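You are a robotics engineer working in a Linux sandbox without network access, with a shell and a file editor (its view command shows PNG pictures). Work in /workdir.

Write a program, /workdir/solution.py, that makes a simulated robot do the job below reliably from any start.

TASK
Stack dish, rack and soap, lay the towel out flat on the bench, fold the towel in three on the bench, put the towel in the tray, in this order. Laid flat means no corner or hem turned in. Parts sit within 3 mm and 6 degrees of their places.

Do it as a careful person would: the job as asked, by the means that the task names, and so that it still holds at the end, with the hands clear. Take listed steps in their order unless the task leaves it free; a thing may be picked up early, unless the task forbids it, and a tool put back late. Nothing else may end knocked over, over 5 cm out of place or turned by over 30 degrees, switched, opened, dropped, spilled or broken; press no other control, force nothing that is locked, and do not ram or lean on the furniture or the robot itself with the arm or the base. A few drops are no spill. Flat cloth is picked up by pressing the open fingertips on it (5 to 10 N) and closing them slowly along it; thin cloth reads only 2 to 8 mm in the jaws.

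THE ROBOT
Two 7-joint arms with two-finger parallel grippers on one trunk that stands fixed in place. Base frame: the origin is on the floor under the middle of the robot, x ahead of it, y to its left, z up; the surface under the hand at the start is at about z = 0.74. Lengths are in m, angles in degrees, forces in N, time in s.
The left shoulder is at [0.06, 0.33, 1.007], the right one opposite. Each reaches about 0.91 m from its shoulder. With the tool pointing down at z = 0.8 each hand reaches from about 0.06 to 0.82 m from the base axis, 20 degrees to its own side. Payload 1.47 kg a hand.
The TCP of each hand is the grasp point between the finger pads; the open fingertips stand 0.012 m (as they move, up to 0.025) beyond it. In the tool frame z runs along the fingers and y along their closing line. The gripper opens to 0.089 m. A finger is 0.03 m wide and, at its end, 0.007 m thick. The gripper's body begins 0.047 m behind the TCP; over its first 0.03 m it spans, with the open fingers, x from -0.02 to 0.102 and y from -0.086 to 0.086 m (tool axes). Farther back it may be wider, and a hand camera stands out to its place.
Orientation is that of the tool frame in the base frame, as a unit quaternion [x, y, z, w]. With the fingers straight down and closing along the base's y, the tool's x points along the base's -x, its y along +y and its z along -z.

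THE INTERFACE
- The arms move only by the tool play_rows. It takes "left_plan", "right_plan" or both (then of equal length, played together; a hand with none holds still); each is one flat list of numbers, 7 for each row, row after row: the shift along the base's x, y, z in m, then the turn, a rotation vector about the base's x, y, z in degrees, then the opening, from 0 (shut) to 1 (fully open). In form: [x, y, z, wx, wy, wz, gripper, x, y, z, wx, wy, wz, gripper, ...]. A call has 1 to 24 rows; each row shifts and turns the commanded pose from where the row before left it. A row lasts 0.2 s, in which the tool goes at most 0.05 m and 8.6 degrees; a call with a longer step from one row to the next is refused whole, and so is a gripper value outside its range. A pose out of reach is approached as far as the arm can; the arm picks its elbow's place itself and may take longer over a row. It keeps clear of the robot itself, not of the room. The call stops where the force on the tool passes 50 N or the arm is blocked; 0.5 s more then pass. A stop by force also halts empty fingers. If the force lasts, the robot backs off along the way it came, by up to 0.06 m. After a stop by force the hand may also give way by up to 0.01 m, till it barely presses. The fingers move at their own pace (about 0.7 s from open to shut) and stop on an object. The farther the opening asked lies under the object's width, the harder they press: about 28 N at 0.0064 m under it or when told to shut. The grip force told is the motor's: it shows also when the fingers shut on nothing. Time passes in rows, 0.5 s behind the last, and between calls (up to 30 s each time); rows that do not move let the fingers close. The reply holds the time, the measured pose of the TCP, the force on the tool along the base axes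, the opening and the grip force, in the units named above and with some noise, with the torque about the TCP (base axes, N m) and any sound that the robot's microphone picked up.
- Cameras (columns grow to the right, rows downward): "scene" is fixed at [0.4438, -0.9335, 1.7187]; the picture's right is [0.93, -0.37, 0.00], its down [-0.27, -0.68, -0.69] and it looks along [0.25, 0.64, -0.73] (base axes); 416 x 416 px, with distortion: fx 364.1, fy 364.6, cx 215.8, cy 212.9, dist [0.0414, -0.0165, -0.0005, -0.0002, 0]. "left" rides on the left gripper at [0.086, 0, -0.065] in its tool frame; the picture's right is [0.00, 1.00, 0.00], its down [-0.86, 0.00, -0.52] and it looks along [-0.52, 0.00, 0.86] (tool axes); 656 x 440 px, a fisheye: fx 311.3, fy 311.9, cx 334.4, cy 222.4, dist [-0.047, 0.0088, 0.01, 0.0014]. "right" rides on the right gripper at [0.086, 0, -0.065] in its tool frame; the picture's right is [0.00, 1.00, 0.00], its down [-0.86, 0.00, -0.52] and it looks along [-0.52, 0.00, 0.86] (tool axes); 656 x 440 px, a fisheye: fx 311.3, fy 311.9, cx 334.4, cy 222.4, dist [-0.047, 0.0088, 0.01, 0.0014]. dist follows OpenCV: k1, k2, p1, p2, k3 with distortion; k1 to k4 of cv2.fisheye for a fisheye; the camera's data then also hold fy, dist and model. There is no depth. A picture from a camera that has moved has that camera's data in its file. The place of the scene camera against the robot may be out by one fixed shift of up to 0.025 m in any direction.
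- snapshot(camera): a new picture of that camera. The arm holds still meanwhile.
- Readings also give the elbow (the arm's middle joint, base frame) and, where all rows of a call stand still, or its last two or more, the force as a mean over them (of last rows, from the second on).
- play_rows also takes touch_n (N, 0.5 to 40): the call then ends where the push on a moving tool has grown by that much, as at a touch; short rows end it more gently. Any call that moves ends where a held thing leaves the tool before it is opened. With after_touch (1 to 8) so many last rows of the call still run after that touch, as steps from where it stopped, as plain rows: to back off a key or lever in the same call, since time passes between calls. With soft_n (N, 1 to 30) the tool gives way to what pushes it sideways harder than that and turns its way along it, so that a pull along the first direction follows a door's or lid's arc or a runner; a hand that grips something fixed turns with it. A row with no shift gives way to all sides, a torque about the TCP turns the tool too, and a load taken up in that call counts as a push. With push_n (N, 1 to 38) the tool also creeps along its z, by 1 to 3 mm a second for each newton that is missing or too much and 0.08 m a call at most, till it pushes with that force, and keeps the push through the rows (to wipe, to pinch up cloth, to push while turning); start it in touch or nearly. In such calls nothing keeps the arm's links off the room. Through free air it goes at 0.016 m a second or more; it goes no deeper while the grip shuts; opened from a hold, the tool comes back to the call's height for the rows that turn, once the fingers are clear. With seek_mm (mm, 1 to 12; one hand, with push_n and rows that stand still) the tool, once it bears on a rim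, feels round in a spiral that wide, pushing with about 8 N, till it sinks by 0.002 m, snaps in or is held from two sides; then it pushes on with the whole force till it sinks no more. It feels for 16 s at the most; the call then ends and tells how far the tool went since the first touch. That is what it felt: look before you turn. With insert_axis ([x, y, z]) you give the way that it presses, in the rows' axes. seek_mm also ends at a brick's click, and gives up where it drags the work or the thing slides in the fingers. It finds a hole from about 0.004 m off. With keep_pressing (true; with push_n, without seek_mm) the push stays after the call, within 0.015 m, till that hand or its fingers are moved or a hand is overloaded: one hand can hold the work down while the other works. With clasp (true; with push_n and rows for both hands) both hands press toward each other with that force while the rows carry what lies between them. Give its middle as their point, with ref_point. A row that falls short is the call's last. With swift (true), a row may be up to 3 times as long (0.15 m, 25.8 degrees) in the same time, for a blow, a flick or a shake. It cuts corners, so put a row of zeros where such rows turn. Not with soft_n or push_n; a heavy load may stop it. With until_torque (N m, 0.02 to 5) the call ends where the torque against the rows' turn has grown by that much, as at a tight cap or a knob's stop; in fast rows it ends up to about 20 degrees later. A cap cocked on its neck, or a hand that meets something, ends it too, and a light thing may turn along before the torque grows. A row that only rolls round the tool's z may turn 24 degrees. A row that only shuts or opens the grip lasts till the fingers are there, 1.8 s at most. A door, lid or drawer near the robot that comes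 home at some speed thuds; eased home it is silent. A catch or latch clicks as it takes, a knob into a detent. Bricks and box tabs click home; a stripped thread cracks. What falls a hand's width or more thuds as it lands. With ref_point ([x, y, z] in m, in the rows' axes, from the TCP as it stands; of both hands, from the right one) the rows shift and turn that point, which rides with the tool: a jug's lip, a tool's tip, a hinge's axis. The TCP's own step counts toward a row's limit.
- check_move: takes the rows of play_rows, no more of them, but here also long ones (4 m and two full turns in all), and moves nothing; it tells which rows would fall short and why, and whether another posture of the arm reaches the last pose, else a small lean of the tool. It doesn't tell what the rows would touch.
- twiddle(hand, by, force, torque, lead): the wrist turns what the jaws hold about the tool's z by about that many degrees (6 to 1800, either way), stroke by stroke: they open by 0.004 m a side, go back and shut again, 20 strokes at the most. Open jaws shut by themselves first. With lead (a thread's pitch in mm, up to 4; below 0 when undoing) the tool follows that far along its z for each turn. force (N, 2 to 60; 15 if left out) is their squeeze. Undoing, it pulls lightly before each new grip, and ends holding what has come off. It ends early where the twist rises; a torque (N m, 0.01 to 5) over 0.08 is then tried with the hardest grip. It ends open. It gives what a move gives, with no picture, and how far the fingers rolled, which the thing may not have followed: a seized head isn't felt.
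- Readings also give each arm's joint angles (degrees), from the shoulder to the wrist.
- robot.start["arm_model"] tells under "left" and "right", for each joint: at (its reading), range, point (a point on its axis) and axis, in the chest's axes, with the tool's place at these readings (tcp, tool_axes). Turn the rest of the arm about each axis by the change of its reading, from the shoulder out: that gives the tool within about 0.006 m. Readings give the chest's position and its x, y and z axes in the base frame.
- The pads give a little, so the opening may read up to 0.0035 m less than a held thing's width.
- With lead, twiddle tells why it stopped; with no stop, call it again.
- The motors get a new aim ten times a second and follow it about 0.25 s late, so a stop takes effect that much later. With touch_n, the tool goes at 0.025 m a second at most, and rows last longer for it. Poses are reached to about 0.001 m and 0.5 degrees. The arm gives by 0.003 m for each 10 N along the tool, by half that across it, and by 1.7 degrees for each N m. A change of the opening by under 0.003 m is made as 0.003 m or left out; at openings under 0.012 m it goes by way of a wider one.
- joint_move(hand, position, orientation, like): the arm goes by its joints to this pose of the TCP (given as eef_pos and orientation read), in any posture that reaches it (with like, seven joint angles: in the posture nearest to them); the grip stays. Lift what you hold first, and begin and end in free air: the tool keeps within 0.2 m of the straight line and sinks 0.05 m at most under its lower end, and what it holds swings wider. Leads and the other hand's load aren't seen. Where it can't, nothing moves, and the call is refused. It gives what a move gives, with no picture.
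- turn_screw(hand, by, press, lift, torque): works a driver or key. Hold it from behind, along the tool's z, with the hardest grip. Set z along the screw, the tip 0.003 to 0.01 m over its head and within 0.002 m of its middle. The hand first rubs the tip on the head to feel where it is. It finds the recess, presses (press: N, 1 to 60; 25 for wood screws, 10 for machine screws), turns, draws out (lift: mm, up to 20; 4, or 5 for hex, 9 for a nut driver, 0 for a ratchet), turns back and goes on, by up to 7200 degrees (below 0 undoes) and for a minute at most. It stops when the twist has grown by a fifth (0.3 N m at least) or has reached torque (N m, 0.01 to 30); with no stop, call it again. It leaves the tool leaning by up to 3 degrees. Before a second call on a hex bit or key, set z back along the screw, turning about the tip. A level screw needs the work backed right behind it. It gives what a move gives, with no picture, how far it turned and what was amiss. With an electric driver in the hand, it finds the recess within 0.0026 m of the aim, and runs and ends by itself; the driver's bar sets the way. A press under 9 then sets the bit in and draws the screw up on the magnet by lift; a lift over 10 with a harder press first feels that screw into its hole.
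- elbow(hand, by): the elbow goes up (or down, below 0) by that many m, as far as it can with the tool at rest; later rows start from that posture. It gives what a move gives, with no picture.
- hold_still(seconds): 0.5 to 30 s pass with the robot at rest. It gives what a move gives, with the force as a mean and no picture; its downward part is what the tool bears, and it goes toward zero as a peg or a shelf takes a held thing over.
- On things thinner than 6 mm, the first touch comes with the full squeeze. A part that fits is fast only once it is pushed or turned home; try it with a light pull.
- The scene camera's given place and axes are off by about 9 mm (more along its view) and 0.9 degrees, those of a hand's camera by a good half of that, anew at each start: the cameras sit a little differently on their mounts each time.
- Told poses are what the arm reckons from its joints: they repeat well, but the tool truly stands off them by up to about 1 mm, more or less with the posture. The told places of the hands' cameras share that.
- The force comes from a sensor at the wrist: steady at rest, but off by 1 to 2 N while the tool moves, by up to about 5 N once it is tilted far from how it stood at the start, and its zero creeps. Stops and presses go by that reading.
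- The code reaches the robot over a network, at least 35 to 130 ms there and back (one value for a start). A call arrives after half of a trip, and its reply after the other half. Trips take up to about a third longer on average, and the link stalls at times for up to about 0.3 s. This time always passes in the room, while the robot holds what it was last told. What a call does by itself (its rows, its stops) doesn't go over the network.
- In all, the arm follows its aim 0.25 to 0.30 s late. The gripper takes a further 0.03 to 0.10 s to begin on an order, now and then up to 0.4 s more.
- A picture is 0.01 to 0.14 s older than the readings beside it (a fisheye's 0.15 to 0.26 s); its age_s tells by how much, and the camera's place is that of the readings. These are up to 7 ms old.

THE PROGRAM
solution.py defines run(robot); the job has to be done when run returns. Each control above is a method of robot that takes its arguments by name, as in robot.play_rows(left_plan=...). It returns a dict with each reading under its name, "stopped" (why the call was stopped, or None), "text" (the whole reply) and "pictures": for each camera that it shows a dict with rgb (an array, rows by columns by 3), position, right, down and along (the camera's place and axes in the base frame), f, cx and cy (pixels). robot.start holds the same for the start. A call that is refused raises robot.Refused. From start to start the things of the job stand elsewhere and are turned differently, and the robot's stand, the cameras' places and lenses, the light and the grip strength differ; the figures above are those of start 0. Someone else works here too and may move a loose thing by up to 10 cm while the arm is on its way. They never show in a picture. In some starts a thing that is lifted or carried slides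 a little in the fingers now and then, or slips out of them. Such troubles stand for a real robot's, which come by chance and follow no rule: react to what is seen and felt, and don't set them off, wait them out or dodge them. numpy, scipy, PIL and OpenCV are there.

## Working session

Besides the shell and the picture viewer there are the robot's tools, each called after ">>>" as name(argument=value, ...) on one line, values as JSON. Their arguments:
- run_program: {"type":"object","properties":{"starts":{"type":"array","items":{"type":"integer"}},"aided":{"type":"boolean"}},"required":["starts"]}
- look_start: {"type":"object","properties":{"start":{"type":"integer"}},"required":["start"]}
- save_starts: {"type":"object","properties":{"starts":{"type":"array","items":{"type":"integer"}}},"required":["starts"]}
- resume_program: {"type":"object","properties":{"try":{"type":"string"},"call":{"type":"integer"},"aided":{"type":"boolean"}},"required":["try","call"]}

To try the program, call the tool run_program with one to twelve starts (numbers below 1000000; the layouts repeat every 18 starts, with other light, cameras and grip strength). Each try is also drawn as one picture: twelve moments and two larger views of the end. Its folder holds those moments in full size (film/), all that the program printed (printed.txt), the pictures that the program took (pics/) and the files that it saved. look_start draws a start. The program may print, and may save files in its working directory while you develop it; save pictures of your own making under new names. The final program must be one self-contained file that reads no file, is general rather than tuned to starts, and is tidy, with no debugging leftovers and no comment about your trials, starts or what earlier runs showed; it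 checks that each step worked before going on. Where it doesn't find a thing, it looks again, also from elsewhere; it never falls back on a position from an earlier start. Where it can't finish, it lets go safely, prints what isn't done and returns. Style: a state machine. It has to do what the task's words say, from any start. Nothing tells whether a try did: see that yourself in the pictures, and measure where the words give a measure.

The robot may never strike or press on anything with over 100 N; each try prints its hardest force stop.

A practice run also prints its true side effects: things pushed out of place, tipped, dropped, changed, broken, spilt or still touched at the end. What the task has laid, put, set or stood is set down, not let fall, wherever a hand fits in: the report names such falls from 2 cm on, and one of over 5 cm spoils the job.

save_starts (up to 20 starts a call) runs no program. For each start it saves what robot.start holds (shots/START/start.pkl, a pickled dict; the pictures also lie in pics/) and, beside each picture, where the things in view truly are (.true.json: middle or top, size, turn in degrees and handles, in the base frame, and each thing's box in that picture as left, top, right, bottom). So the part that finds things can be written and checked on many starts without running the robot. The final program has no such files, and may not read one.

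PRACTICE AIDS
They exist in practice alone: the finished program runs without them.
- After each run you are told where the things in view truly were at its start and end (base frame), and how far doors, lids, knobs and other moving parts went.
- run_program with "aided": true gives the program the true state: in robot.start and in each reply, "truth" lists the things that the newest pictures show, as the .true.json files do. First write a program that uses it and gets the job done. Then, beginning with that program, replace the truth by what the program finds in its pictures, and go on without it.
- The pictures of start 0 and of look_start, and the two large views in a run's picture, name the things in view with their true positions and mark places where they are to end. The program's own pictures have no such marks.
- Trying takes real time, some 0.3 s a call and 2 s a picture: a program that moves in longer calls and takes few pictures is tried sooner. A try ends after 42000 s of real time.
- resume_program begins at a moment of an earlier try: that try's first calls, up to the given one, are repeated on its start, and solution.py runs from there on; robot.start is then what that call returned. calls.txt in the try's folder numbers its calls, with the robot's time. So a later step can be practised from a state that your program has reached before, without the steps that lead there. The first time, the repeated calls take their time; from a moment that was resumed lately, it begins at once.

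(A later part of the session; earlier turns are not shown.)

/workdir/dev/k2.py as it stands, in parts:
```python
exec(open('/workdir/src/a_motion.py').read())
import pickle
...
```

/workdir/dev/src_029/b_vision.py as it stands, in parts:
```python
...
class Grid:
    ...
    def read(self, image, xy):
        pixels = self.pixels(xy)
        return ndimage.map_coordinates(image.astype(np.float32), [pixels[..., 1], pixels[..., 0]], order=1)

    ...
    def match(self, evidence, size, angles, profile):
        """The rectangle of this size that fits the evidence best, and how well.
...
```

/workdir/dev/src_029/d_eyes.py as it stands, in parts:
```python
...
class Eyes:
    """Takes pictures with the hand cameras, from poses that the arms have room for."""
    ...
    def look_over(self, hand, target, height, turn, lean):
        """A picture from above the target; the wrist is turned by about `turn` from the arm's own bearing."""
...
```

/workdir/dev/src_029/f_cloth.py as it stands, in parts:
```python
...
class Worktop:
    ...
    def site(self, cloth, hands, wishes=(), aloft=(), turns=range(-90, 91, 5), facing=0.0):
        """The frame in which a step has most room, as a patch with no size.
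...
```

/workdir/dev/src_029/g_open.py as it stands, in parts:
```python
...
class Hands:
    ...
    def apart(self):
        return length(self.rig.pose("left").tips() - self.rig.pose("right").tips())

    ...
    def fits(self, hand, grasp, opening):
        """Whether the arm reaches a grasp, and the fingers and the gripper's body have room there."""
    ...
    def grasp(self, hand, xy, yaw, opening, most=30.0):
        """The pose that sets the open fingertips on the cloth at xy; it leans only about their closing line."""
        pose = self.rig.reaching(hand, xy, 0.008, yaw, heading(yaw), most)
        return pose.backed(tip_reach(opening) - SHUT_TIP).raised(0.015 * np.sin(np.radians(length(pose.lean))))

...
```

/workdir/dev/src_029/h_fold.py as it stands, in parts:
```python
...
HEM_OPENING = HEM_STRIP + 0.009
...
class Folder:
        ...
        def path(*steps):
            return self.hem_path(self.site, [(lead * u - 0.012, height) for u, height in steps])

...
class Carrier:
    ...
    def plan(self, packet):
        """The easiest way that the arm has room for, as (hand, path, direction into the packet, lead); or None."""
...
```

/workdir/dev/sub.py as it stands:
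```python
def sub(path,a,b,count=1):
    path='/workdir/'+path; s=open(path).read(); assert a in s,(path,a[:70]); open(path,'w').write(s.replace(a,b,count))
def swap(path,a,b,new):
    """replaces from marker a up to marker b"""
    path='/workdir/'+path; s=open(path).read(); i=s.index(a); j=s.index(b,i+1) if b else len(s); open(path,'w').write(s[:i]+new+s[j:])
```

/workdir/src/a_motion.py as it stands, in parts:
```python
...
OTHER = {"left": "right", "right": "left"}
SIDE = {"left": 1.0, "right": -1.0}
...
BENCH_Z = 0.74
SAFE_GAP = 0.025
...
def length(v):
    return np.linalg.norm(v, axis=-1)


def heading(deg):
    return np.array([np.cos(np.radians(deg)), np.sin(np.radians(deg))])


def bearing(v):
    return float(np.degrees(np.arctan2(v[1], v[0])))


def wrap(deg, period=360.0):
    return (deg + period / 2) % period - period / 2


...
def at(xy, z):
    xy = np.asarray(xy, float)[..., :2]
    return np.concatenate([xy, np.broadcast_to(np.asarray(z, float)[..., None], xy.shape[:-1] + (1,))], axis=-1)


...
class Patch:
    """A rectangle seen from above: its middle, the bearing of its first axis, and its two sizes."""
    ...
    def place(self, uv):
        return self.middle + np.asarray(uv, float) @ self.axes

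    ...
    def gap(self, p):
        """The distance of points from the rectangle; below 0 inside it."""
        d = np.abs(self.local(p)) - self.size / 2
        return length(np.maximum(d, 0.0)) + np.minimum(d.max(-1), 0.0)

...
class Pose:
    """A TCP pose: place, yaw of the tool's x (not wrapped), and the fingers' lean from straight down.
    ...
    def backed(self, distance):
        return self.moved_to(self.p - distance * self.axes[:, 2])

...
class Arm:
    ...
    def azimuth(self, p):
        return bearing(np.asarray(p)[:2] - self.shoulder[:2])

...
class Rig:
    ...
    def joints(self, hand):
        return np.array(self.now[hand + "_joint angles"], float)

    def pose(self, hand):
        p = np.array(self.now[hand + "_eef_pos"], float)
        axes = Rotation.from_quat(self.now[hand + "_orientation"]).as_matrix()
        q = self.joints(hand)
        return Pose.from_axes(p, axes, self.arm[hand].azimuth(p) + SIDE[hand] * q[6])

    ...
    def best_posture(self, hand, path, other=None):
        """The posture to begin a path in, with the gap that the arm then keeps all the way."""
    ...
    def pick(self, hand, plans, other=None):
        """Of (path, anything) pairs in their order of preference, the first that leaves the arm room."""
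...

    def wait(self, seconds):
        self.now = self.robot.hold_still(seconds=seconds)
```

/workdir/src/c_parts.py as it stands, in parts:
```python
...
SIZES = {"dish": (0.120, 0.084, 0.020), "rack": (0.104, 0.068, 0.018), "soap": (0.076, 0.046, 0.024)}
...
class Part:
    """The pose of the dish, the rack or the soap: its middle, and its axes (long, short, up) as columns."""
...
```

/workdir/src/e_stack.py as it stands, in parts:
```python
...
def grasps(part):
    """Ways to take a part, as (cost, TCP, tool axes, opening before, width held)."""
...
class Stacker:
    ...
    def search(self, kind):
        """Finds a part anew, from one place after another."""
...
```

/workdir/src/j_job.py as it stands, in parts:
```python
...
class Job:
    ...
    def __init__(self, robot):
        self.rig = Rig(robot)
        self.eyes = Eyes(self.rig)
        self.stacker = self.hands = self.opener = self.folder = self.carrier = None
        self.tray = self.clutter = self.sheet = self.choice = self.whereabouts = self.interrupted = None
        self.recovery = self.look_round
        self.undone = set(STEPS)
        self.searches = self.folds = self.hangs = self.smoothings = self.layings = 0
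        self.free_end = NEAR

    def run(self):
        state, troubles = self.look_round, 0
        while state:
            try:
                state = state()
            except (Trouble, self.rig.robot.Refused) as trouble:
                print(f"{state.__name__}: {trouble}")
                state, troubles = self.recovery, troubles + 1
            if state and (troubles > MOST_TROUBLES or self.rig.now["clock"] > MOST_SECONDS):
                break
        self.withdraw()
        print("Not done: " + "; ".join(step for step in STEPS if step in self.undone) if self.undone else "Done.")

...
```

```bash
cd /workdir && python3 - <<'EOF'
import sys; sys.path.insert(0,'dev')
from sub import sub
sub('src/a_motion.py','''

    def wait(self, seconds):
        self.now = self.robot.hold_still(seconds=seconds)''','')
sub('src/j_job.py','''            except (Trouble, self.rig.robot.Refused) as trouble:
                print(f"{state''','''            except self.mishaps as trouble:
                print(f"{state''')
sub('src/j_job.py','''            except (Trouble, self.rig.robot.Refused) as trouble:
                print(f"withdraw''','''            except self.mishaps as trouble:
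                print(f"withdraw''')
sub('src/j_job.py','''        self.eyes = Eyes(self.rig)
''','''        self.eyes = Eyes(self.rig)
        self.mishaps = (Trouble, robot.Refused, ValueError, LookupError)
''')
EOF
cat > dev/wrapl.py <<'EOF'
"""wraps source lines over 120 columns inside brackets; the syntax tree stays the same"""
import ast,glob,re
def breaks(l,depth0):
    st=[None]*depth0; q=None; out=[]
    for i,c in enumerate(l):
        if q: q=None if c==q else q; continue
        if c in '"\'': q=c
        elif c in '([{': st.append(i)
        elif c in ')]}': st.pop()
        elif c==' ' and st and 45<i<=120 and l[:i].strip():
            kind=0 if re.match(r' (for|if) ',l[i:]) and ' else ' not in l[i:] else 1 if re.match(r' (and|or) ',l[i:]) else 2 if l[i-1]==',' and not re.search(r'for [\w, ()]*$',l[:i]) else 3 if re.match(r' [+-] ',l[i:]) else None
            if kind is not None:
                ind=len(l)-len(l.lstrip()) if st[-1] is None else st[-1]+1
                if ind+len(l)-i<=121 and i-ind>8: out.append((len(st),kind,-i,ind))
    return out,len(st)
for f in sorted(glob.glob('/workdir/src/[a-y]_*.py')):
    s=open(f).read(); res=[]; d=0; doc=False
    for l in s.split('\n'):
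        if doc or '"""' in l or l.strip().startswith('#'):
            doc^=l.count('"""')==1; res.append(l); continue
        b,d=breaks(l,d)
        if len(l)>120:
            if b: _,_,i,ind=min(b); res+=[l[:-i],' '*ind+l[-i+1:]]; print(res[-2][-50:],'||',res[-1].strip()[:30]); continue
            print('LONG',f[-12:],l)
        res.append(l)
    n='\n'.join(res); assert ast.dump(ast.parse(n))==ast.dump(ast.parse(s)); open(f,'w').write(n)
EOF
python3 dev/wrapl.py
```

```text
LONG /a_motion.py             if length((now.p - pose.p) * [1, 1, 0.3]) < tolerance and np.abs(now.axes - pose.axes).max() < tolerance / 0.08:
mum(gaps, 0.05) - (gaps < enough) - 0.0002 * swung || - 0.001 * np.abs(np.arange(len
+ 6), loss="cauchy", f_scale=scale, x_scale=0.001, || max_nfev=8).x
t.facing(best.yaw), (), 2)) for view, part in seen || if part.support > best.support
holes(ndimage.binary_closing(mask, iterations=2)), || iterations=2)
dle, angle, (0, 0)).place(where - middle)), angle, || SIZES["rack"][:2]))
evidence, BOARD_SIZE, np.arange(-90.0, 90.0, 5.0), || {-0.002: 1, 0.002: -1, 0.02: -
 plan in sorted(plans, key=lambda plan: plan[0])], || rig.joints(OTHER[hand]))[0][0]
h * heading(rig.bench.angle + SIDE[hand] * swing), || BENCH_Z + 0.31),
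s(shift) + cost, wall, long, DISH_WALL, room, 0.0) || for room, cost in ((0.01, 0), 
- goal.p[2]), abs(wrap(part.yaw - goal.yaw, 180)), || tilt])
5, 15), (0.0, 0.38, 85, 22), (0.10, 0.29, 20, 28), || (0.02, 0.28, -55, 5)):
d * out, height, SIDE[self.hand] * (turn - twist), || lean))
 max(inward - 0.06, 0.0) + 40 * max(0.2 - to_wall, || 0.0) + 8 * max(0.36 - reach, 0
 v, BOARD_Z) for u in np.arange(-0.1, 0.101, 0.01) || for v in (-0.045, -0.03, -0.01
, seen.p, (seen if slid[2:].any() else part).axes, || held=True), self.rig.pose(self
 * away).backed(height - 0.012 + tip_reach(width)) || for lean in (0.0, 28.0))
, kernel in ((self.mask, disk), (self.seen, disk), || (self.mask, disk * offsets[...
-unit([pull[0][y[k], x[k]], pull[1][y[k], x[k]]]), || 360 * float(cover[y[k], x[k]])
(reach, 0.06) + 0.2 * granted - 0.0004 * abs(turn) || - 0.01 * length(spots - HANDY_
ening / 2 + 0.008), 0.02) for x in (-0.015, 0.015) || for y in (-1, 1)]) @ grasp.axe
rray([(x, y, -0.047) for x in (-0.02, 0.04, 0.102) || for y in (-0.086, 0.0, 0.086)]
0.025) for h, grasp in grasps.items()}, step=0.02, || grips=dict.fromkeys(grasps, sh
_[np.divide(drift, 8), np.zeros(4), share * k / 8] || for k in range(7, -1, -1)]
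ning / FULL_OPENING * k / 4] for k in range(1, 5)] || for h in hands})
tch((0.09, 0.0), 0, (0.13, 0.24)).outline(), ends, || wishes=both(0.11, -0.07, 0.0, 
/ 30 - 15 * np.clip(self.top.gap([tip.p])[0], 0.0, || 0.08) + length(grasp.lean) / 1
BENCH_Z + 0.26), bearing(way) + 90 * SIDE[looker], || lean * way)],))
at(hand, site.place([u, 0.0]), height, site.angle) || for u, height in ((0.13, 0.38)
 site.place([u, 0.0]), self.drop + dz, site.angle) || for u, dz in ((0.0, 0.02), (0.
, site.place([u, SIDE[hand] * width / 2]), height, || site.angle + SIDE[hand] * 90, 
LONG rc/g_open.py                 cost = abs(tip.spread - 90) / 20 + abs(abs(v) - 0.07) / 0.03 - u / 0.02 + doubled + length(grasp.lean) / 10
elf.holder, site.place([0.04, side * 0.14]), 0.04, || site.angle + side * 90)})
 * width / 2]), height, site.angle + SIDE[h] * 40) || for h in HANDS}
      steps = [self.corner_poses(u, width, height) || for u, height in ((-0.27, 0.43
(h, spots[h], hem.angle + turn, HEM_OPENING, most) || for h, turn in zip(HANDS, turn
bs(grasp.yaw - rig.arm[h].azimuth(spots[h])) < 158 || and self.hands.fits(h, grasp, 
ture(h, [grasp.backed(0.07), grasp])[1] > SAFE_GAP || for h, grasp in grasps.items()
e.place([u, SIDE[hand] * width / 2]), height, yaw, || room=0.02 * (height < 0.1))
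ace([TOWEL_SIZE[0] / 6 - pull, 0.0]), frame.angle, || frame.size * [2 / 3, 1] + [0.0
hare * travel, height) for share, height in arc]), || step=0.025)
product(HANDS, (packet.angle, packet.angle + 180), || (tray.angle, tray.angle + 180)
* length(laid[-1].lean) + length(laid[0].lean) / 3 || + abs(laid[0].yaw - yaw) / 6
k(self.whereabouts.middle, self.whereabouts.angle, || CLOTH_Z + self.folds * LAYER /
```

```bash
cd /workdir && cat > /tmp/fix.py <<'EOF'
import re
def rw(f,start,n,new):
    L=open('/workdir/src/'+f).read().split('\n'); ks=[k for k,l in enumerate(L) if l.strip().startswith(start)]; assert len(ks)==1,(start,ks)
    k=ks[0]; ind=' '*(len(L[k])-len(L[k].lstrip())); print('--',' '.join(x.strip() for x in L[k:k+n]))
    L[k:k+n]=[ind+x for x in new.split('\n')]; open('/workdir/src/'+f,'w').write('\n'.join(L))
rw('a_motion.py','if length((now.p - pose.p) * [1, 1, 0.3])',1,'if max(length((now.p - pose.p) * [1, 1, 0.3]), 0.08 * np.abs(now.axes - pose.axes).max()) < tolerance:')
rw('c_parts.py','change = optimize.least_squares',2,'change = optimize.least_squares(misses, np.zeros(6 * len(parts) + 6),\n                                loss="cauchy", f_scale=scale, x_scale=0.001, max_nfev=8).x')
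rw('c_parts.py','mask = ndimage.binary_opening(ndimage.binary_fill',2,'mask = ndimage.binary_fill_holes(ndimage.binary_closing(mask, iterations=2))\nmask = ndimage.binary_opening(mask, iterations=2)')
rw('c_parts.py','best = (top, Patch(grid.place(Patch(middle',2,'pixel = Patch(middle, angle, (0, 0)).place(where - middle)\nbest = (top, Patch(grid.place(pixel), angle, SIZES["rack"][:2]))')
rw('d_eyes.py','pose = rig.pick(hand, [plan[1:]',2,'plans.sort(key=lambda plan: plan[0])\npose = rig.pick(hand, [plan[1:] for plan in plans], rig.joints(OTHER[hand]))[0][0]')
rw('d_eyes.py','plans = [([Pose(at(rig.arm[hand].shoulder',3,'spots = [rig.arm[hand].shoulder[:2] + reach * heading(rig.bench.angle + SIDE[hand] * swing)\n         for swing, reach in itertools.product((0, -10, -20), (0.34, 0.40))]\nplans = [([Pose(at(spot, BENCH_Z + 0.31), rig.bench.angle)],) for spot in spots]')
rw('e_stack.py','return np.array([length((part.p - goal.p)',2,'apart = part.p - goal.p\nreturn np.array([length(apart[:2]), abs(apart[2]), abs(wrap(part.yaw - goal.yaw, 180)), tilt])')
rw('e_stack.py','for ahead, height, turn, lean in',4,'for ahead, height, turn, lean in SURVEY_VIEWS:\n    turn = SIDE[self.hand] * (turn - twist)\n    views.append(self.eyes.look_over(self.hand, middle + ahead * out, height, turn, lean))')
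rw('e_stack.py','SLIDE_OPENING = ',1,'SLIDE_OPENING = 0.036\nSURVEY_VIEWS = ((-0.07, 0.29, 125, 15), (0.0, 0.38, 85, 22), (0.10, 0.29, 20, 28), (0.02, 0.28, -55, 5))')
rw('e_stack.py','return cost + 40 * (0.03 - gap)',2,'excess = np.maximum([0.03 - gap, inward - 0.06, 0.2 - to_wall, 0.36 - reach], 0.0)\nreturn cost + excess @ [40, 30, 40, 8]')
rw('e_stack.py','self.held = Part(part.kind, seen.p',2,'axes = (seen if slid[2:].any() else part).axes\nself.held = Part(part.kind, seen.p, axes, held=True), self.rig.pose(self.hand)')
rw('f_cloth.py','cover, known, *pull =',4,'sums = [(self.mask, disk), (self.seen, disk)] + [(self.mask, disk * offsets[..., k]) for k in (0, 1)]\ncover, known, *pull = (cv2.filter2D(image.astype(np.float32), -1, kernel, borderType=cv2.BORDER_CONSTANT)\n                       for image, kernel in sums)')
rw('g_open.py','cost = abs(tip.spread - 80)',2,'room = np.clip(self.top.gap([tip.p])[0], 0.0, 0.08)\ncost = abs(tip.spread - 80) / 30 - 15 * room + length(grasp.lean) / 10')
rw('g_open.py','cost = abs(tip.spread - 90) / 20',2,'cost = abs(tip.spread - 90) / 20 + abs(abs(v) - 0.07) / 0.03 - u / 0.02\nchoices.append((cost + doubled + length(grasp.lean) / 10, taker, tip))')
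rw('g_open.py','plans.append(([Pose(at(site.middle - distance',2,'place = at(site.middle - distance * way, BENCH_Z + 0.26)\nplans.append(([Pose(place, bearing(way) + 90 * SIDE[looker], lean * way)],))')
rw('h_fold.py','if width > least and all(',4,'if width > least and all(abs(grasp.yaw - rig.arm[h].azimuth(spots[h])) < 158\n                         and self.hands.fits(h, grasp, HEM_OPENING)\n                         and rig.best_posture(h, [grasp.backed(0.07), grasp])[1] > SAFE_GAP\n                         for h, grasp in grasps.items()):')
EOF
python3 /tmp/fix.py | cut -c1-330; dev/mk.sh; awk 'length>120' solution.py; OMP_NUM_THREADS=1 python3 dev/sim.py 0 0 3 11 17 | cut -c1-150
```

```text
-- if length((now.p - pose.p) * [1, 1, 0.3]) < tolerance and np.abs(now.axes - pose.axes).max() < tolerance / 0.08:
-- change = optimize.least_squares(misses, np.zeros(6 * len(parts) + 6), loss="cauchy", f_scale=scale, x_scale=0.001, max_nfev=8).x
-- mask = ndimage.binary_opening(ndimage.binary_fill_holes(ndimage.binary_closing(mask, iterations=2)), iterations=2)
-- best = (top, Patch(grid.place(Patch(middle, angle, (0, 0)).place(where - middle)), angle, SIZES["rack"][:2]))
-- pose = rig.pick(hand, [plan[1:] for plan in sorted(plans, key=lambda plan: plan[0])], rig.joints(OTHER[hand]))[0][0]
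-- plans = [([Pose(at(rig.arm[hand].shoulder[:2] + reach * heading(rig.bench.angle + SIDE[hand] * swing), BENCH_Z + 0.31), rig.bench.angle)],) for swing, reach in itertools.product((0, -10, -20), (0.34, 0.40))]
-- return np.array([length((part.p - goal.p)[:2]), abs(part.p[2] - goal.p[2]), abs(wrap(part.yaw - goal.yaw, 180)), tilt])
-- for ahead, height, turn, lean in ((-0.07, 0.29, 125, 15), (0.0, 0.38, 85, 22), (0.10, 0.29, 20, 28), (0.02, 0.28, -55, 5)): views.append(self.eyes.look_over(self.hand, middle + ahead * out, height, SIDE[self.hand] * (turn - twist), lean))
-- SLIDE_OPENING = 0.036
-- return cost + 40 * (0.03 - gap) + 30 * max(inward - 0.06, 0.0) + 40 * max(0.2 - to_wall, 0.0) + 8 * max(0.36 - reach, 0.0)
-- self.held = Part(part.kind, seen.p, (seen if slid[2:].any() else part).axes, held=True), self.rig.pose(self.hand)
-- cover, known, *pull = (cv2.filter2D(image.astype(np.float32), -1, kernel, borderType=cv2.BORDER_CONSTANT) for image, kernel in ((self.mask, disk), (self.seen, disk), (self.mask, disk * offsets[..., 0]), (self.mask, disk * offsets[..., 1])))
-- cost = abs(tip.spread - 80) / 30 - 15 * np.clip(self.top.gap([tip.p])[0], 0.0, 0.08) + length(grasp.lean) / 10
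-- cost = abs(tip.spread - 90) / 20 + abs(abs(v) - 0.07) / 0.03 - u / 0.02 + doubled + length(grasp.lean) / 10 choices.append((cost, taker, tip))
-- plans.append(([Pose(at(site.middle - distance * way, BENCH_Z + 0.26), bearing(way) + 90 * SIDE[looker], lean * way)],))
-- if width > least and all(abs(grasp.yaw - rig.arm[h].azimuth(spots[h])) < 158 and self.hands.fits(h, grasp, HEM_OPENING) and rig.best_posture(h, [grasp.backed(0.07), grasp])[1] > SAFE_GAP for h, grasp in grasps.items()):
smoke ok
0/0 [ 0.56 -0.01] a0 N fold0 fold0 lay-r t232 
3/0 [0.6  0.44] a-35 [take_lowest_tip/: no corner comes to hang lowest] N fold0 fold0 lay-l t404 
11/0 [0.56 0.01] a0 N fold0 fold0 lay-r t272 
17/0 [0.55 0.07] a0 [take_lowest_tip/: no corner comes to hang lowest] N fold0 fold0 lay-r t409 
```

>>> run_program(starts=[54,55,56,57,58,59,60,61,62,63,64,65])

```text
start 54: the program ran to its end; ended at 620 s after 297 calls; force stops 0; side effects: none; picture: runs/042_start54/film.png
truly, at the start (base frame, m): white soap dish middle [0.648, 0.344, 0.762], turned 146.0 degrees; slatted soap rack middle [0.499, 0.274, 0.762], turned -81.0 degrees; green soap middle [0.407, 0.263, 0.765], turned -87.0 degrees; towel middle [0.526, 0.056, 0.764], its own corners [[0.499, -0.046, 0.743], [0.585, 0.03, 0.743], [0.617, 0.137, 0.743], [0.449, 0.002, 0.772]], 21% lying open; bench top [0.699, -0.065, 0.74], turned -94.0 degrees; tray inside top [0.519, -0.361, 0.745], turned -104.0 degrees; small black work board middle [0.511, 0.275, 0.746], turned -83.0 degrees; tray middle [0.519, -0.361, 0.754], turned -104.0 degrees
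truly, at the end (base frame, m): white soap dish middle [0.609, 0.299, 0.763], turned 96.0 degrees; slatted soap rack middle [0.609, 0.3, 0.768], turned -84.0 degrees; green soap middle [0.609, 0.3, 0.789], turned -84.0 degrees; towel middle [0.536, -0.355, 0.755], its own corners [[0.414, -0.253, 0.754], [0.684, -0.358, 0.771], [0.648, -0.461, 0.764], [0.377, -0.352, 0.765]], 34% lying open; bench top [0.699, -0.065, 0.74], turned -94.0 degrees; tray inside top [0.519, -0.361, 0.745], turned -104.0 degrees; small black work board middle [0.511, 0.275, 0.746], turned -83.0 degrees; tray middle [0.519, -0.361, 0.754], turned -104.0 degrees
Done.

start 55: the program ran to its end; ended at 396 s after 191 calls; force stops 0; side effects: none; picture: runs/042_start55/film.png
truly, at the start (base frame, m): white soap dish middle [0.473, 0.37, 0.763], turned -91.0 degrees; slatted soap rack middle [0.371, 0.372, 0.762], turned -89.0 degrees; green soap middle [0.273, 0.317, 0.765], turned -173.0 degrees; towel middle [0.47, 0.044, 0.764], its own corners [[0.491, -0.057, 0.743], [0.532, 0.046, 0.743], [0.497, 0.182, 0.743], [0.455, -0.027, 0.8]], 22% lying open; bench top [0.637, 0.022, 0.74], turned -87.0 degrees; tray inside top [0.487, -0.32, 0.745], turned -95.0 degrees; small black work board middle [0.383, 0.371, 0.746], turned -91.0 degrees; tray middle [0.487, -0.32, 0.754], turned -95.0 degrees
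truly, at the end (base frame, m): white soap dish middle [0.473, 0.37, 0.763], turned -91.0 degrees; slatted soap rack middle [0.473, 0.37, 0.768], turned -90.0 degrees; green soap middle [0.473, 0.369, 0.789], turned -91.0 degrees; towel middle [0.492, -0.309, 0.755], its own corners [[0.619, -0.396, 0.756], [0.331, -0.336, 0.764], [0.357, -0.23, 0.753], [0.636, -0.292, 0.771]], 33% lying open; bench top [0.637, 0.022, 0.74], turned -87.0 degrees; tray inside top [0.487, -0.32, 0.745], turned -95.0 degrees; small black work board middle [0.383, 0.371, 0.746], turned -91.0 degrees; tray middle [0.487, -0.32, 0.754], turned -95.0 degrees
Done.

start 56: the program ran to its end; ended at 478 s after 230 calls; force stops 0; side effects: none; picture: runs/042_start56/film.png
truly, at the start (base frame, m): white soap dish middle [0.583, 0.5, 0.762], turned -2.0 degrees; slatted soap rack middle [0.602, 0.347, 0.756], turned 103.0 degrees; green soap middle [0.411, 0.318, 0.765], turned 172.0 degrees; towel middle [0.575, 0.139, 0.767], its own corners [[0.577, 0.049, 0.743], [0.642, 0.133, 0.743], [0.635, 0.26, 0.743], [0.564, 0.068, 0.788]], 20% lying open; bench top [0.749, 0.095, 0.74], turned -78.0 degrees; tray inside top [0.637, -0.241, 0.745], turned -76.0 degrees; small black work board middle [0.462, 0.394, 0.746], turned -78.0 degrees; tray middle [0.637, -0.241, 0.754], turned -76.0 degrees
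truly, at the end (base frame, m): white soap dish middle [0.467, 0.424, 0.763], turned 12.0 degrees; slatted soap rack middle [0.467, 0.424, 0.768], turned 12.0 degrees; green soap middle [0.467, 0.423, 0.789], turned -168.0 degrees; towel middle [0.643, -0.243, 0.755], its own corners [[0.767, -0.155, 0.769], [0.488, -0.232, 0.757], [0.515, -0.338, 0.763], [0.797, -0.262, 0.766]], 33% lying open; bench top [0.749, 0.095, 0.74], turned -78.0 degrees; tray inside top [0.637, -0.241, 0.745], turned -76.0 degrees; small black work board middle [0.462, 0.394, 0.746], turned -78.0 degrees; tray middle [0.637, -0.241, 0.754], turned -76.0 degrees
set_rack: a move was stopped: stopped in row 8 (left hand): the held thing left the tool; the commanded pose is now the measured one
Done.

start 57: the program ran to its end; ended at 560 s after 260 calls; force stops 0; side effects: none; picture: runs/042_start57/film.png
truly, at the start (base frame, m): white soap dish middle [0.394, 0.759, 0.763], turned -102.0 degrees; slatted soap rack middle [0.3, 0.663, 0.762], turned -66.0 degrees; green soap middle [0.214, 0.61, 0.765], turned 109.0 degrees; towel middle [0.562, 0.38, 0.765], its own corners [[0.591, 0.294, 0.743], [0.626, 0.394, 0.743], [0.591, 0.499, 0.743], [0.537, 0.304, 0.786]], 20% lying open; bench top [0.689, 0.444, 0.74], turned -59.0 degrees; tray inside top [0.718, 0.084, 0.745], turned -71.0 degrees; small black work board middle [0.311, 0.667, 0.746], turned -68.0 degrees; tray middle [0.718, 0.084, 0.754], turned -71.0 degrees
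truly, at the end (base frame, m): white soap dish middle [0.39, 0.718, 0.763], turned -69.0 degrees; slatted soap rack middle [0.389, 0.719, 0.768], turned -69.0 degrees; green soap middle [0.39, 0.718, 0.789], turned 111.0 degrees; towel middle [0.714, 0.066, 0.756], its own corners [[0.555, 0.097, 0.762], [0.842, 0.143, 0.766], [0.865, 0.039, 0.774], [0.582, -0.007, 0.761]], 33% lying open; bench top [0.689, 0.444, 0.74], turned -59.0 degrees; tray inside top [0.718, 0.084, 0.745], turned -71.0 degrees; small black work board middle [0.309, 0.67, 0.746], turned -68.0 degrees
take_corners: no corner trails clearly
Done.

start 58: the program ran to its end; ended at 433 s after 198 calls; force stops 0; side effects: none; picture: runs/042_start58/film.png
truly, at the start (base frame, m): white soap dish middle [0.567, 0.298, 0.763], turned -174.0 degrees; slatted soap rack middle [0.556, 0.164, 0.756], turned -94.0 degrees; green soap middle [0.344, 0.207, 0.765], turned -88.0 degrees; towel middle [0.455, -0.039, 0.764], its own corners [[0.434, -0.144, 0.743], [0.516, -0.063, 0.743], [0.536, 0.065, 0.743], [0.388, -0.096, 0.771]], 21% lying open; bench top [0.668, -0.126, 0.74], turned -92.0 degrees; tray inside top [0.481, -0.457, 0.745], turned -79.0 degrees; small black work board middle [0.448, 0.218, 0.746], turned -84.0 degrees; tray middle [0.481, -0.457, 0.754], turned -79.0 degrees
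truly, at the end (base frame, m): white soap dish middle [0.445, 0.232, 0.763], turned -84.0 degrees; slatted soap rack middle [0.446, 0.231, 0.768], turned -83.0 degrees; green soap middle [0.445, 0.232, 0.789], turned -84.0 degrees; towel middle [0.484, -0.464, 0.756], its own corners [[0.331, -0.414, 0.76], [0.618, -0.373, 0.764], [0.626, -0.477, 0.767], [0.363, -0.508, 0.771]], 35% lying open; bench top [0.668, -0.126, 0.74], turned -92.0 degrees; tray inside top [0.481, -0.457, 0.745], turned -79.0 degrees; small black work board middle [0.448, 0.218, 0.746], turned -84.0 degrees; tray middle [0.481, -0.457, 0.754], turned -79.0 degrees
Done.

start 59: the program ran to its end; ended at 426 s after 204 calls; force stops 0; side effects: none; picture: runs/042_start59/film.png
truly, at the start (base frame, m): white soap dish middle [0.534, 0.354, 0.762], turned 53.0 degrees; slatted soap rack middle [0.386, 0.231, 0.756], turned -101.0 degrees; green soap middle [0.309, 0.297, 0.765], turned -101.0 degrees; towel middle [0.371, -0.081, 0.759], its own corners [[0.384, -0.185, 0.743], [0.444, -0.097, 0.743], [0.434, 0.01, 0.746], [0.219, -0.088, 0.743]], 32% lying open; bench top [0.615, -0.083, 0.74], turned -91.0 degrees; tray inside top [0.415, -0.415, 0.745], turned -87.0 degrees; small black work board middle [0.413, 0.285, 0.746], turned -97.0 degrees; tray middle [0.415, -0.415, 0.754], turned -87.0 degrees
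truly, at the end (base frame, m): white soap dish middle [0.503, 0.289, 0.763], turned 83.0 degrees; slatted soap rack middle [0.503, 0.29, 0.768], turned -97.0 degrees; green soap middle [0.504, 0.288, 0.789], turned -97.0 degrees; towel middle [0.411, -0.415, 0.755], its own corners [[0.27, -0.353, 0.765], [0.562, -0.354, 0.765], [0.562, -0.462, 0.754], [0.272, -0.46, 0.77]], 33% lying open; bench top [0.615, -0.083, 0.74], turned -91.0 degrees; tray inside top [0.415, -0.415, 0.745], turned -87.0 degrees; small black work board middle [0.413, 0.285, 0.746], turned -97.0 degrees; tray middle [0.415, -0.415, 0.754], turned -87.0 degrees
Done.

start 60: the program ran to its end; ended at 744 s after 332 calls; force stops 0; side effects: none; picture: runs/042_start60/film.png
truly, at the start (base frame, m): white soap dish middle [0.531, 0.143, 0.763], turned -22.0 degrees; slatted soap rack middle [0.422, 0.283, 0.756], turned -79.0 degrees; green soap middle [0.318, 0.286, 0.765], turned 127.0 degrees; towel middle [0.51, -0.123, 0.765], its own corners [[0.484, -0.221, 0.743], [0.57, -0.147, 0.743], [0.599, -0.031, 0.743], [0.438, -0.18, 0.777]], 21% lying open; bench top [0.65, -0.137, 0.74], turned -91.0 degrees; tray inside top [0.452, -0.421, 0.745], turned -95.0 degrees; tray middle [0.452, -0.421, 0.754], turned -95.0 degrees; small black work board middle [0.419, 0.217, 0.746], turned -93.0 degrees
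truly, at the end (base frame, m): white soap dish middle [0.52, 0.214, 0.763], turned -92.0 degrees; slatted soap rack middle [0.521, 0.214, 0.768], turned -92.0 degrees; green soap middle [0.522, 0.213, 0.789], turned 88.0 degrees; towel middle [0.454, -0.41, 0.755], its own corners [[0.586, -0.491, 0.753], [0.295, -0.438, 0.764], [0.314, -0.338, 0.754], [0.6, -0.392, 0.768]], 34% lying open; bench top [0.65, -0.137, 0.74], turned -91.0 degrees; tray inside top [0.452, -0.421, 0.745], turned -95.0 degrees; small black work board middle [0.419, 0.217, 0.746], turned -93.0 degrees; tray middle [0.452, -0.421, 0.754], turned -95.0 degrees
Done.

start 61: the program ran to its end; ended at 709 s after 319 calls; force stops 0; side effects: none; picture: runs/042_start61/film.png
truly, at the start (base frame, m): white soap dish middle [0.575, 0.317, 0.763], turned 42.0 degrees; slatted soap rack middle [0.359, 0.312, 0.756], turned 63.0 degrees; green soap middle [0.36, 0.203, 0.765], turned -12.0 degrees; towel middle [0.511, -0.093, 0.765], its own corners [[0.526, -0.189, 0.743], [0.572, -0.091, 0.743], [0.552, 0.028, 0.743], [0.51, -0.167, 0.802]], 21% lying open; bench top [0.657, -0.114, 0.74], turned -93.0 degrees; tray inside top [0.482, -0.408, 0.745], turned -89.0 degrees; small black work board middle [0.46, 0.246, 0.746], turned -83.0 degrees; tray middle [0.482, -0.408, 0.754], turned -89.0 degrees
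truly, at the end (base frame, m): white soap dish middle [0.539, 0.287, 0.763], turned 7.0 degrees; slatted soap rack middle [0.539, 0.287, 0.768], turned 7.0 degrees; green soap middle [0.538, 0.287, 0.789], turned 7.0 degrees; towel middle [0.482, -0.412, 0.755], its own corners [[0.333, -0.362, 0.762], [0.621, -0.357, 0.763], [0.623, -0.453, 0.77], [0.334, -0.463, 0.76]], 34% lying open; bench top [0.657, -0.114, 0.74], turned -93.0 degrees; tray inside top [0.482, -0.408, 0.745], turned -89.0 degrees; small black work board middle [0.46, 0.246, 0.746], turned -83.0 degrees; tray middle [0.482, -0.408, 0.754], turned -89.0 degrees
Done.

start 62: the program ran to its end; ended at 471 s after 215 calls; force stops 0; side effects: none; picture: runs/042_start62/film.png
truly, at the start (base frame, m): white soap dish middle [0.494, 0.271, 0.763], turned -79.0 degrees; slatted soap rack middle [0.394, 0.252, 0.762], turned -77.0 degrees; green soap middle [0.303, 0.235, 0.765], turned -83.0 degrees; towel middle [0.407, -0.033, 0.762], its own corners [[0.403, -0.127, 0.743], [0.475, -0.049, 0.744], [0.493, 0.046, 0.743], [0.294, -0.061, 0.743]], 24% lying open; bench top [0.601, -0.115, 0.74], turned -92.0 degrees; tray inside top [0.418, -0.43, 0.745], turned -83.0 degrees; small black work board middle [0.406, 0.254, 0.746], turned -79.0 degrees; tray middle [0.418, -0.43, 0.754], turned -83.0 degrees
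truly, at the end (base frame, m): white soap dish middle [0.494, 0.271, 0.763], turned -79.0 degrees; slatted soap rack middle [0.495, 0.27, 0.768], turned -79.0 degrees; green soap middle [0.495, 0.27, 0.789], turned -80.0 degrees; towel middle [0.423, -0.423, 0.754], its own corners [[0.269, -0.391, 0.761], [0.56, -0.364, 0.765], [0.57, -0.468, 0.758], [0.28, -0.484, 0.757]], 37% lying open; bench top [0.601, -0.115, 0.74], turned -92.0 degrees; tray inside top [0.418, -0.43, 0.745], turned -83.0 degrees; small black work board middle [0.406, 0.254, 0.746], turned -79.0 degrees; tray middle [0.418, -0.43, 0.754], turned -83.0 degrees
set_rack: a move was stopped: stopped in row 9 (left hand): the held thing left the tool; the commanded pose is now the measured one
Done.

start 63: the program ran to its end; ended at 453 s after 207 calls; force stops 0; side effects: none; picture: runs/042_start63/film.png
truly, at the start (base frame, m): white soap dish middle [0.559, 0.327, 0.763], turned 97.0 degrees; slatted soap rack middle [0.438, 0.323, 0.756], turned 87.0 degrees; green soap middle [0.396, 0.213, 0.765], turned 157.0 degrees; towel middle [0.546, -0.005, 0.766], its own corners [[0.549, -0.098, 0.743], [0.607, -0.01, 0.743], [0.591, 0.107, 0.743], [0.545, -0.06, 0.799]], 19% lying open; bench top [0.686, -0.065, 0.74], turned -86.0 degrees; tray inside top [0.53, -0.371, 0.745], turned -103.0 degrees; small black work board middle [0.444, 0.281, 0.746], turned -86.0 degrees
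truly, at the end (base frame, m): white soap dish middle [0.544, 0.287, 0.763], turned 93.0 degrees; slatted soap rack middle [0.544, 0.288, 0.768], turned 93.0 degrees; green soap middle [0.545, 0.287, 0.789], turned 93.0 degrees; towel middle [0.543, -0.373, 0.755], its own corners [[0.695, -0.358, 0.757], [0.411, -0.29, 0.758], [0.386, -0.39, 0.766], [0.671, -0.468, 0.771]], 34% lying open; bench top [0.686, -0.065, 0.74], turned -86.0 degrees; tray inside top [0.53, -0.371, 0.745], turned -103.0 degrees; small black work board middle [0.444, 0.281, 0.746], turned -86.0 degrees; tray middle [0.53, -0.371, 0.754], turned -103.0 degrees
Done.

start 64: the program ran to its end; ended at 432 s after 210 calls; force stops 0; side effects: none; picture: runs/042_start64/film.png
truly, at the start (base frame, m): white soap dish middle [0.57, 0.351, 0.763], turned 54.0 degrees; slatted soap rack middle [0.437, 0.317, 0.762], turned -93.0 degrees; green soap middle [0.344, 0.324, 0.765], turned -99.0 degrees; towel middle [0.488, 0.053, 0.768], its own corners [[0.48, -0.036, 0.743], [0.553, 0.04, 0.744], [0.564, 0.17, 0.743], [0.463, -0.019, 0.793]], 20% lying open; bench top [0.689, -0.054, 0.74], turned -87.0 degrees; tray inside top [0.523, -0.447, 0.745], turned -95.0 degrees; small black work board middle [0.449, 0.316, 0.746], turned -95.0 degrees
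truly, at the end (base frame, m): white soap dish middle [0.55, 0.321, 0.763], turned 85.0 degrees; slatted soap rack middle [0.55, 0.321, 0.768], turned -95.0 degrees; green soap middle [0.55, 0.32, 0.789], turned -95.0 degrees; towel middle [0.531, -0.455, 0.754], its own corners [[0.678, -0.413, 0.754], [0.393, -0.387, 0.754], [0.379, -0.498, 0.765], [0.67, -0.519, 0.767]], 34% lying open; bench top [0.689, -0.054, 0.74], turned -87.0 degrees; tray inside top [0.523, -0.447, 0.745], turned -95.0 degrees; small black work board middle [0.449, 0.316, 0.746], turned -95.0 degrees; tray middle [0.523, -0.447, 0.754], turned -95.0 degrees
set_rack: the rack has been moved
Done.

start 65: the program ran to its end; ended at 459 s after 235 calls; force stops 0; side effects: none; picture: runs/042_start65/film.png
truly, at the start (base frame, m): white soap dish middle [0.587, 0.325, 0.763], turned -84.0 degrees; slatted soap rack middle [0.461, 0.298, 0.762], turned -92.0 degrees; green soap middle [0.371, 0.361, 0.765], turned 153.0 degrees; towel middle [0.52, -0.103, 0.765], its own corners [[0.504, -0.202, 0.743], [0.58, -0.119, 0.744], [0.596, -0.016, 0.743], [0.459, -0.161, 0.78]], 20% lying open; bench top [0.691, -0.068, 0.74], turned -87.0 degrees; tray inside top [0.535, -0.367, 0.745], turned -94.0 degrees; tray middle [0.535, -0.367, 0.754], turned -94.0 degrees; small black work board middle [0.473, 0.297, 0.746], turned -94.0 degrees
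truly, at the end (base frame, m): white soap dish middle [0.574, 0.304, 0.763], turned -94.0 degrees; slatted soap rack middle [0.574, 0.304, 0.768], turned -94.0 degrees; green soap middle [0.575, 0.304, 0.789], turned 86.0 degrees; towel middle [0.551, -0.358, 0.755], its own corners [[0.683, -0.444, 0.754], [0.392, -0.398, 0.765], [0.407, -0.303, 0.769], [0.696, -0.342, 0.767]], 33% lying open; bench top [0.691, -0.068, 0.74], turned -87.0 degrees; tray inside top [0.535, -0.367, 0.745], turned -94.0 degrees; small black work board middle [0.473, 0.297, 0.746], turned -94.0 degrees; tray middle [0.535, -0.367, 0.754], turned -94.0 degrees
set_dish: a move was stopped: stopped in row 6 (left hand): the held thing left the tool; the commanded pose is now the measured one
set_rack: a move was stopped: stopped in row 9 (left hand): the held thing left the tool; the commanded pose is now the measured one
Done.
```

```bash
cd /workdir && ls runs | tail -15 && ls runs/042_start62 && ls runs/042_start62/film && ls runs/042_start62/pics | tail -30 && cat runs/042_start62/printed.txt && wc solution.py
```

```text
039_start21
040_start21
041_start21
042_start54
042_start55
042_start56
042_start57
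042_start58
042_start59
042_start60
042_start61
042_start62
042_start63
042_start64
042_start65
calls.txt
film
film.png
pics
printed.txt
solution.py
00_0s.png
01_25s.png
02_52s.png
03_77s.png
04_104s.png
05_126s.png
06_164s.png
07_196s.png
08_252s.png
09_321s.png
10_382s.png
11_471s.png
141_left.json
141_left.png
143_left.json
143_left.png
160_left.json
160_left.png
166_left.json
166_left.png
182_left.json
182_left.png
185_left.json
185_left.png
199_left.json
199_left.png
204_left.json
204_left.png
216_left.json
216_left.png
219_left.json
219_left.png
231_left.json
231_left.png
235_right.json
235_right.png
242_right.json
242_right.png
249_right.json
249_right.png
252_left.json
252_left.png
set_rack: a move was stopped: stopped in row 9 (left hand): the held thing left the tool; the commanded pose is now the measured one
Done.
  2189  13064 112118 solution.py
```

View /workdir/runs/042_start62/film.png

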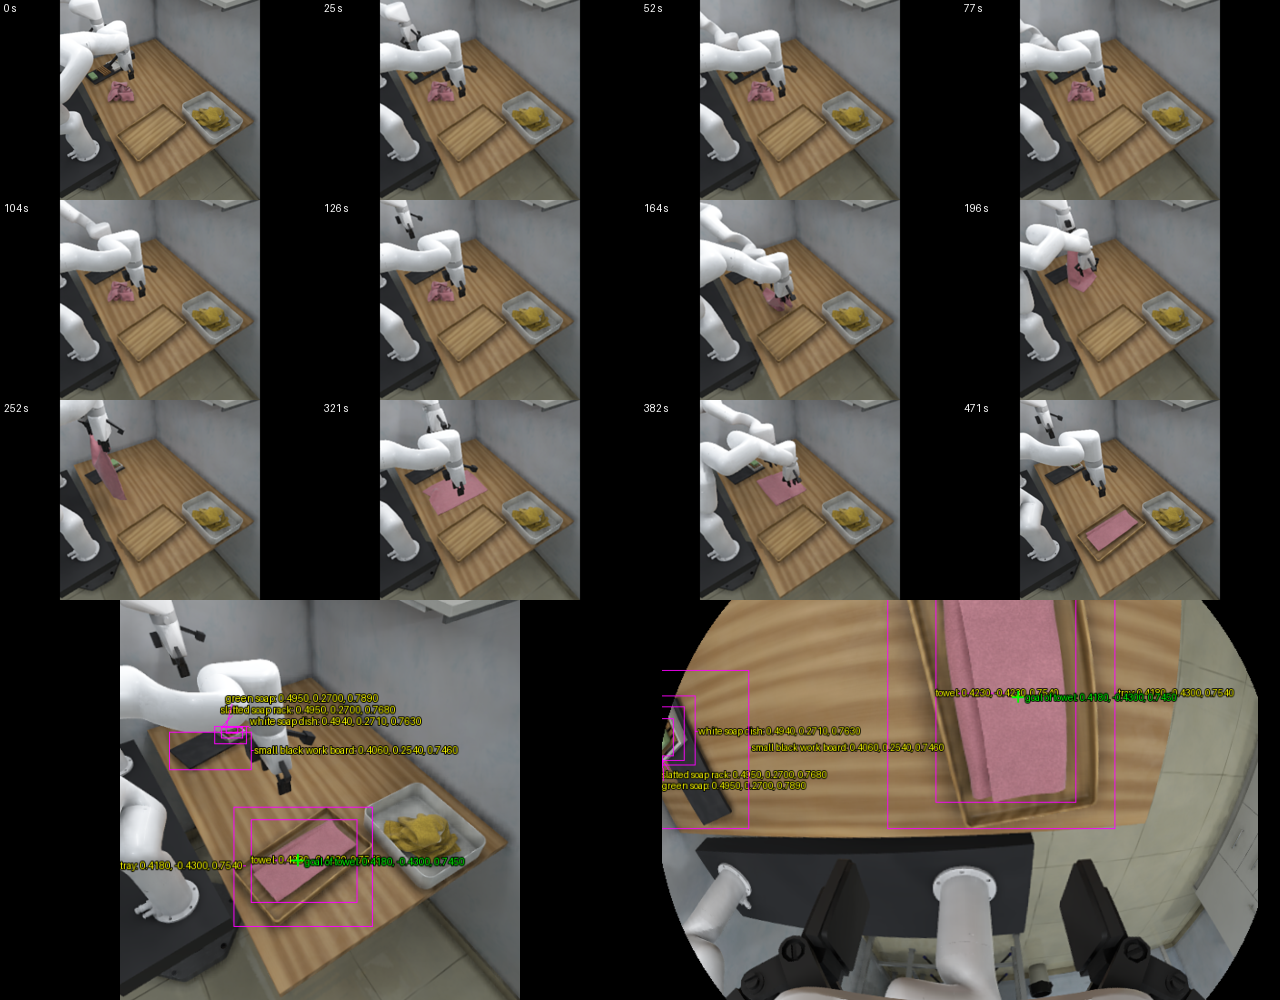

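```bash
cd /workdir && cat dev/mont.py; for s in 54 55 56 57 58 59 60 61 62 63 64 65; do echo $s $(ls runs/042_start$s/pics/*.png | xargs -n1 basename | tail -16 | tr '\n' ' '); done
```

```text
import sys,cv2,numpy as np,os
def mont(files,out,nc=3,scale=1.0,label=True):
    ims=[]
    for f in files:
        im=cv2.imread(f) if isinstance(f,str) else f.copy()
        if scale!=1: im=cv2.resize(im,None,fx=scale,fy=scale,interpolation=cv2.INTER_AREA if scale<1 else cv2.INTER_CUBIC)
        if label and isinstance(f,str): cv2.putText(im,os.path.basename(f)[:-4],(3,14),0,0.5,(0,255,255),1)
        ims.append(im)
    H=max(i.shape[0] for i in ims);W=max(i.shape[1] for i in ims)
    nr=(len(ims)+nc-1)//nc
    M=np.zeros((H*nr,W*min(nc,len(ims)),3),np.uint8)
    for k,i in enumerate(ims): M[k//nc*H:k//nc*H+i.shape[0],k%nc*W:k%nc*W+i.shape[1]]=i
    cv2.imwrite(out,M)
if __name__=='__main__':
    mont(sys.argv[3:],'/workdir/pics/m.png',int(sys.argv[1]),float(sys.argv[2]))
54 224_right.png 230_left.png 232_left.png 249_left.png 253_left.png 269_left.png 272_left.png 287_left.png 291_left.png 303_left.png 306_left.png 318_left.png 321_right.png 329_right.png 335_right.png 338_left.png
55 111_right.png 122_left.png 123_right.png 129_left.png 132_left.png 149_left.png 154_left.png 170_left.png 173_left.png 185_left.png 189_left.png 201_left.png 204_right.png 212_right.png 220_right.png 224_left.png
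56 149_right.png 156_left.png 158_left.png 176_left.png 180_left.png 196_left.png 201_left.png 216_left.png 219_left.png 233_left.png 236_left.png 248_left.png 251_right.png 259_right.png 264_right.png 268_left.png
57 189_right.png 196_left.png 198_left.png 215_left.png 218_left.png 234_left.png 237_left.png 252_left.png 256_left.png 267_left.png 271_left.png 283_left.png 285_left.png 292_left.png 298_left.png 301_left.png
58 126_right.png 136_left.png 137_right.png 143_left.png 146_left.png 164_left.png 167_left.png 183_left.png 186_left.png 198_left.png 202_left.png 214_left.png 217_right.png 225_right.png 232_right.png 235_left.png
59 127_right.png 137_left.png 138_right.png 144_left.png 146_left.png 164_left.png 168_left.png 184_left.png 189_left.png 201_left.png 204_left.png 216_left.png 220_right.png 228_right.png 235_right.png 239_left.png
60 273_left.png 282_left.png 283_right.png 289_right.png 291_right.png 308_left.png 311_left.png 326_left.png 330_left.png 342_left.png 345_left.png 357_left.png 360_right.png 367_right.png 374_right.png 378_left.png
61 236_right.png 253_left.png 257_left.png 272_left.png 278_left.png 293_left.png 297_left.png 312_left.png 315_left.png 327_left.png 330_left.png 342_left.png 345_right.png 352_right.png 359_right.png 362_left.png
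62 134_right.png 141_left.png 143_left.png 160_left.png 166_left.png 182_left.png 185_left.png 199_left.png 204_left.png 216_left.png 219_left.png 231_left.png 235_right.png 242_right.png 249_right.png 252_left.png
63 129_right.png 139_left.png 140_right.png 146_left.png 149_left.png 169_left.png 175_left.png 191_left.png 194_left.png 207_left.png 210_left.png 223_left.png 226_right.png 234_right.png 239_right.png 243_left.png
64 137_right.png 147_left.png 148_right.png 154_left.png 157_left.png 174_left.png 179_left.png 193_left.png 197_left.png 210_left.png 213_left.png 225_left.png 229_right.png 236_right.png 242_right.png 246_left.png
65 164_left.png 173_left.png 174_right.png 181_left.png 183_left.png 200_left.png 204_left.png 219_left.png 222_left.png 234_left.png 238_left.png 250_left.png 253_right.png 261_right.png 266_right.png 270_left.png
```

```bash
cd /workdir && python3 dev/mont.py 4 0.6 $(ls runs/042_start62/pics/*.png | tail -16)
```

```text
(no output)
```

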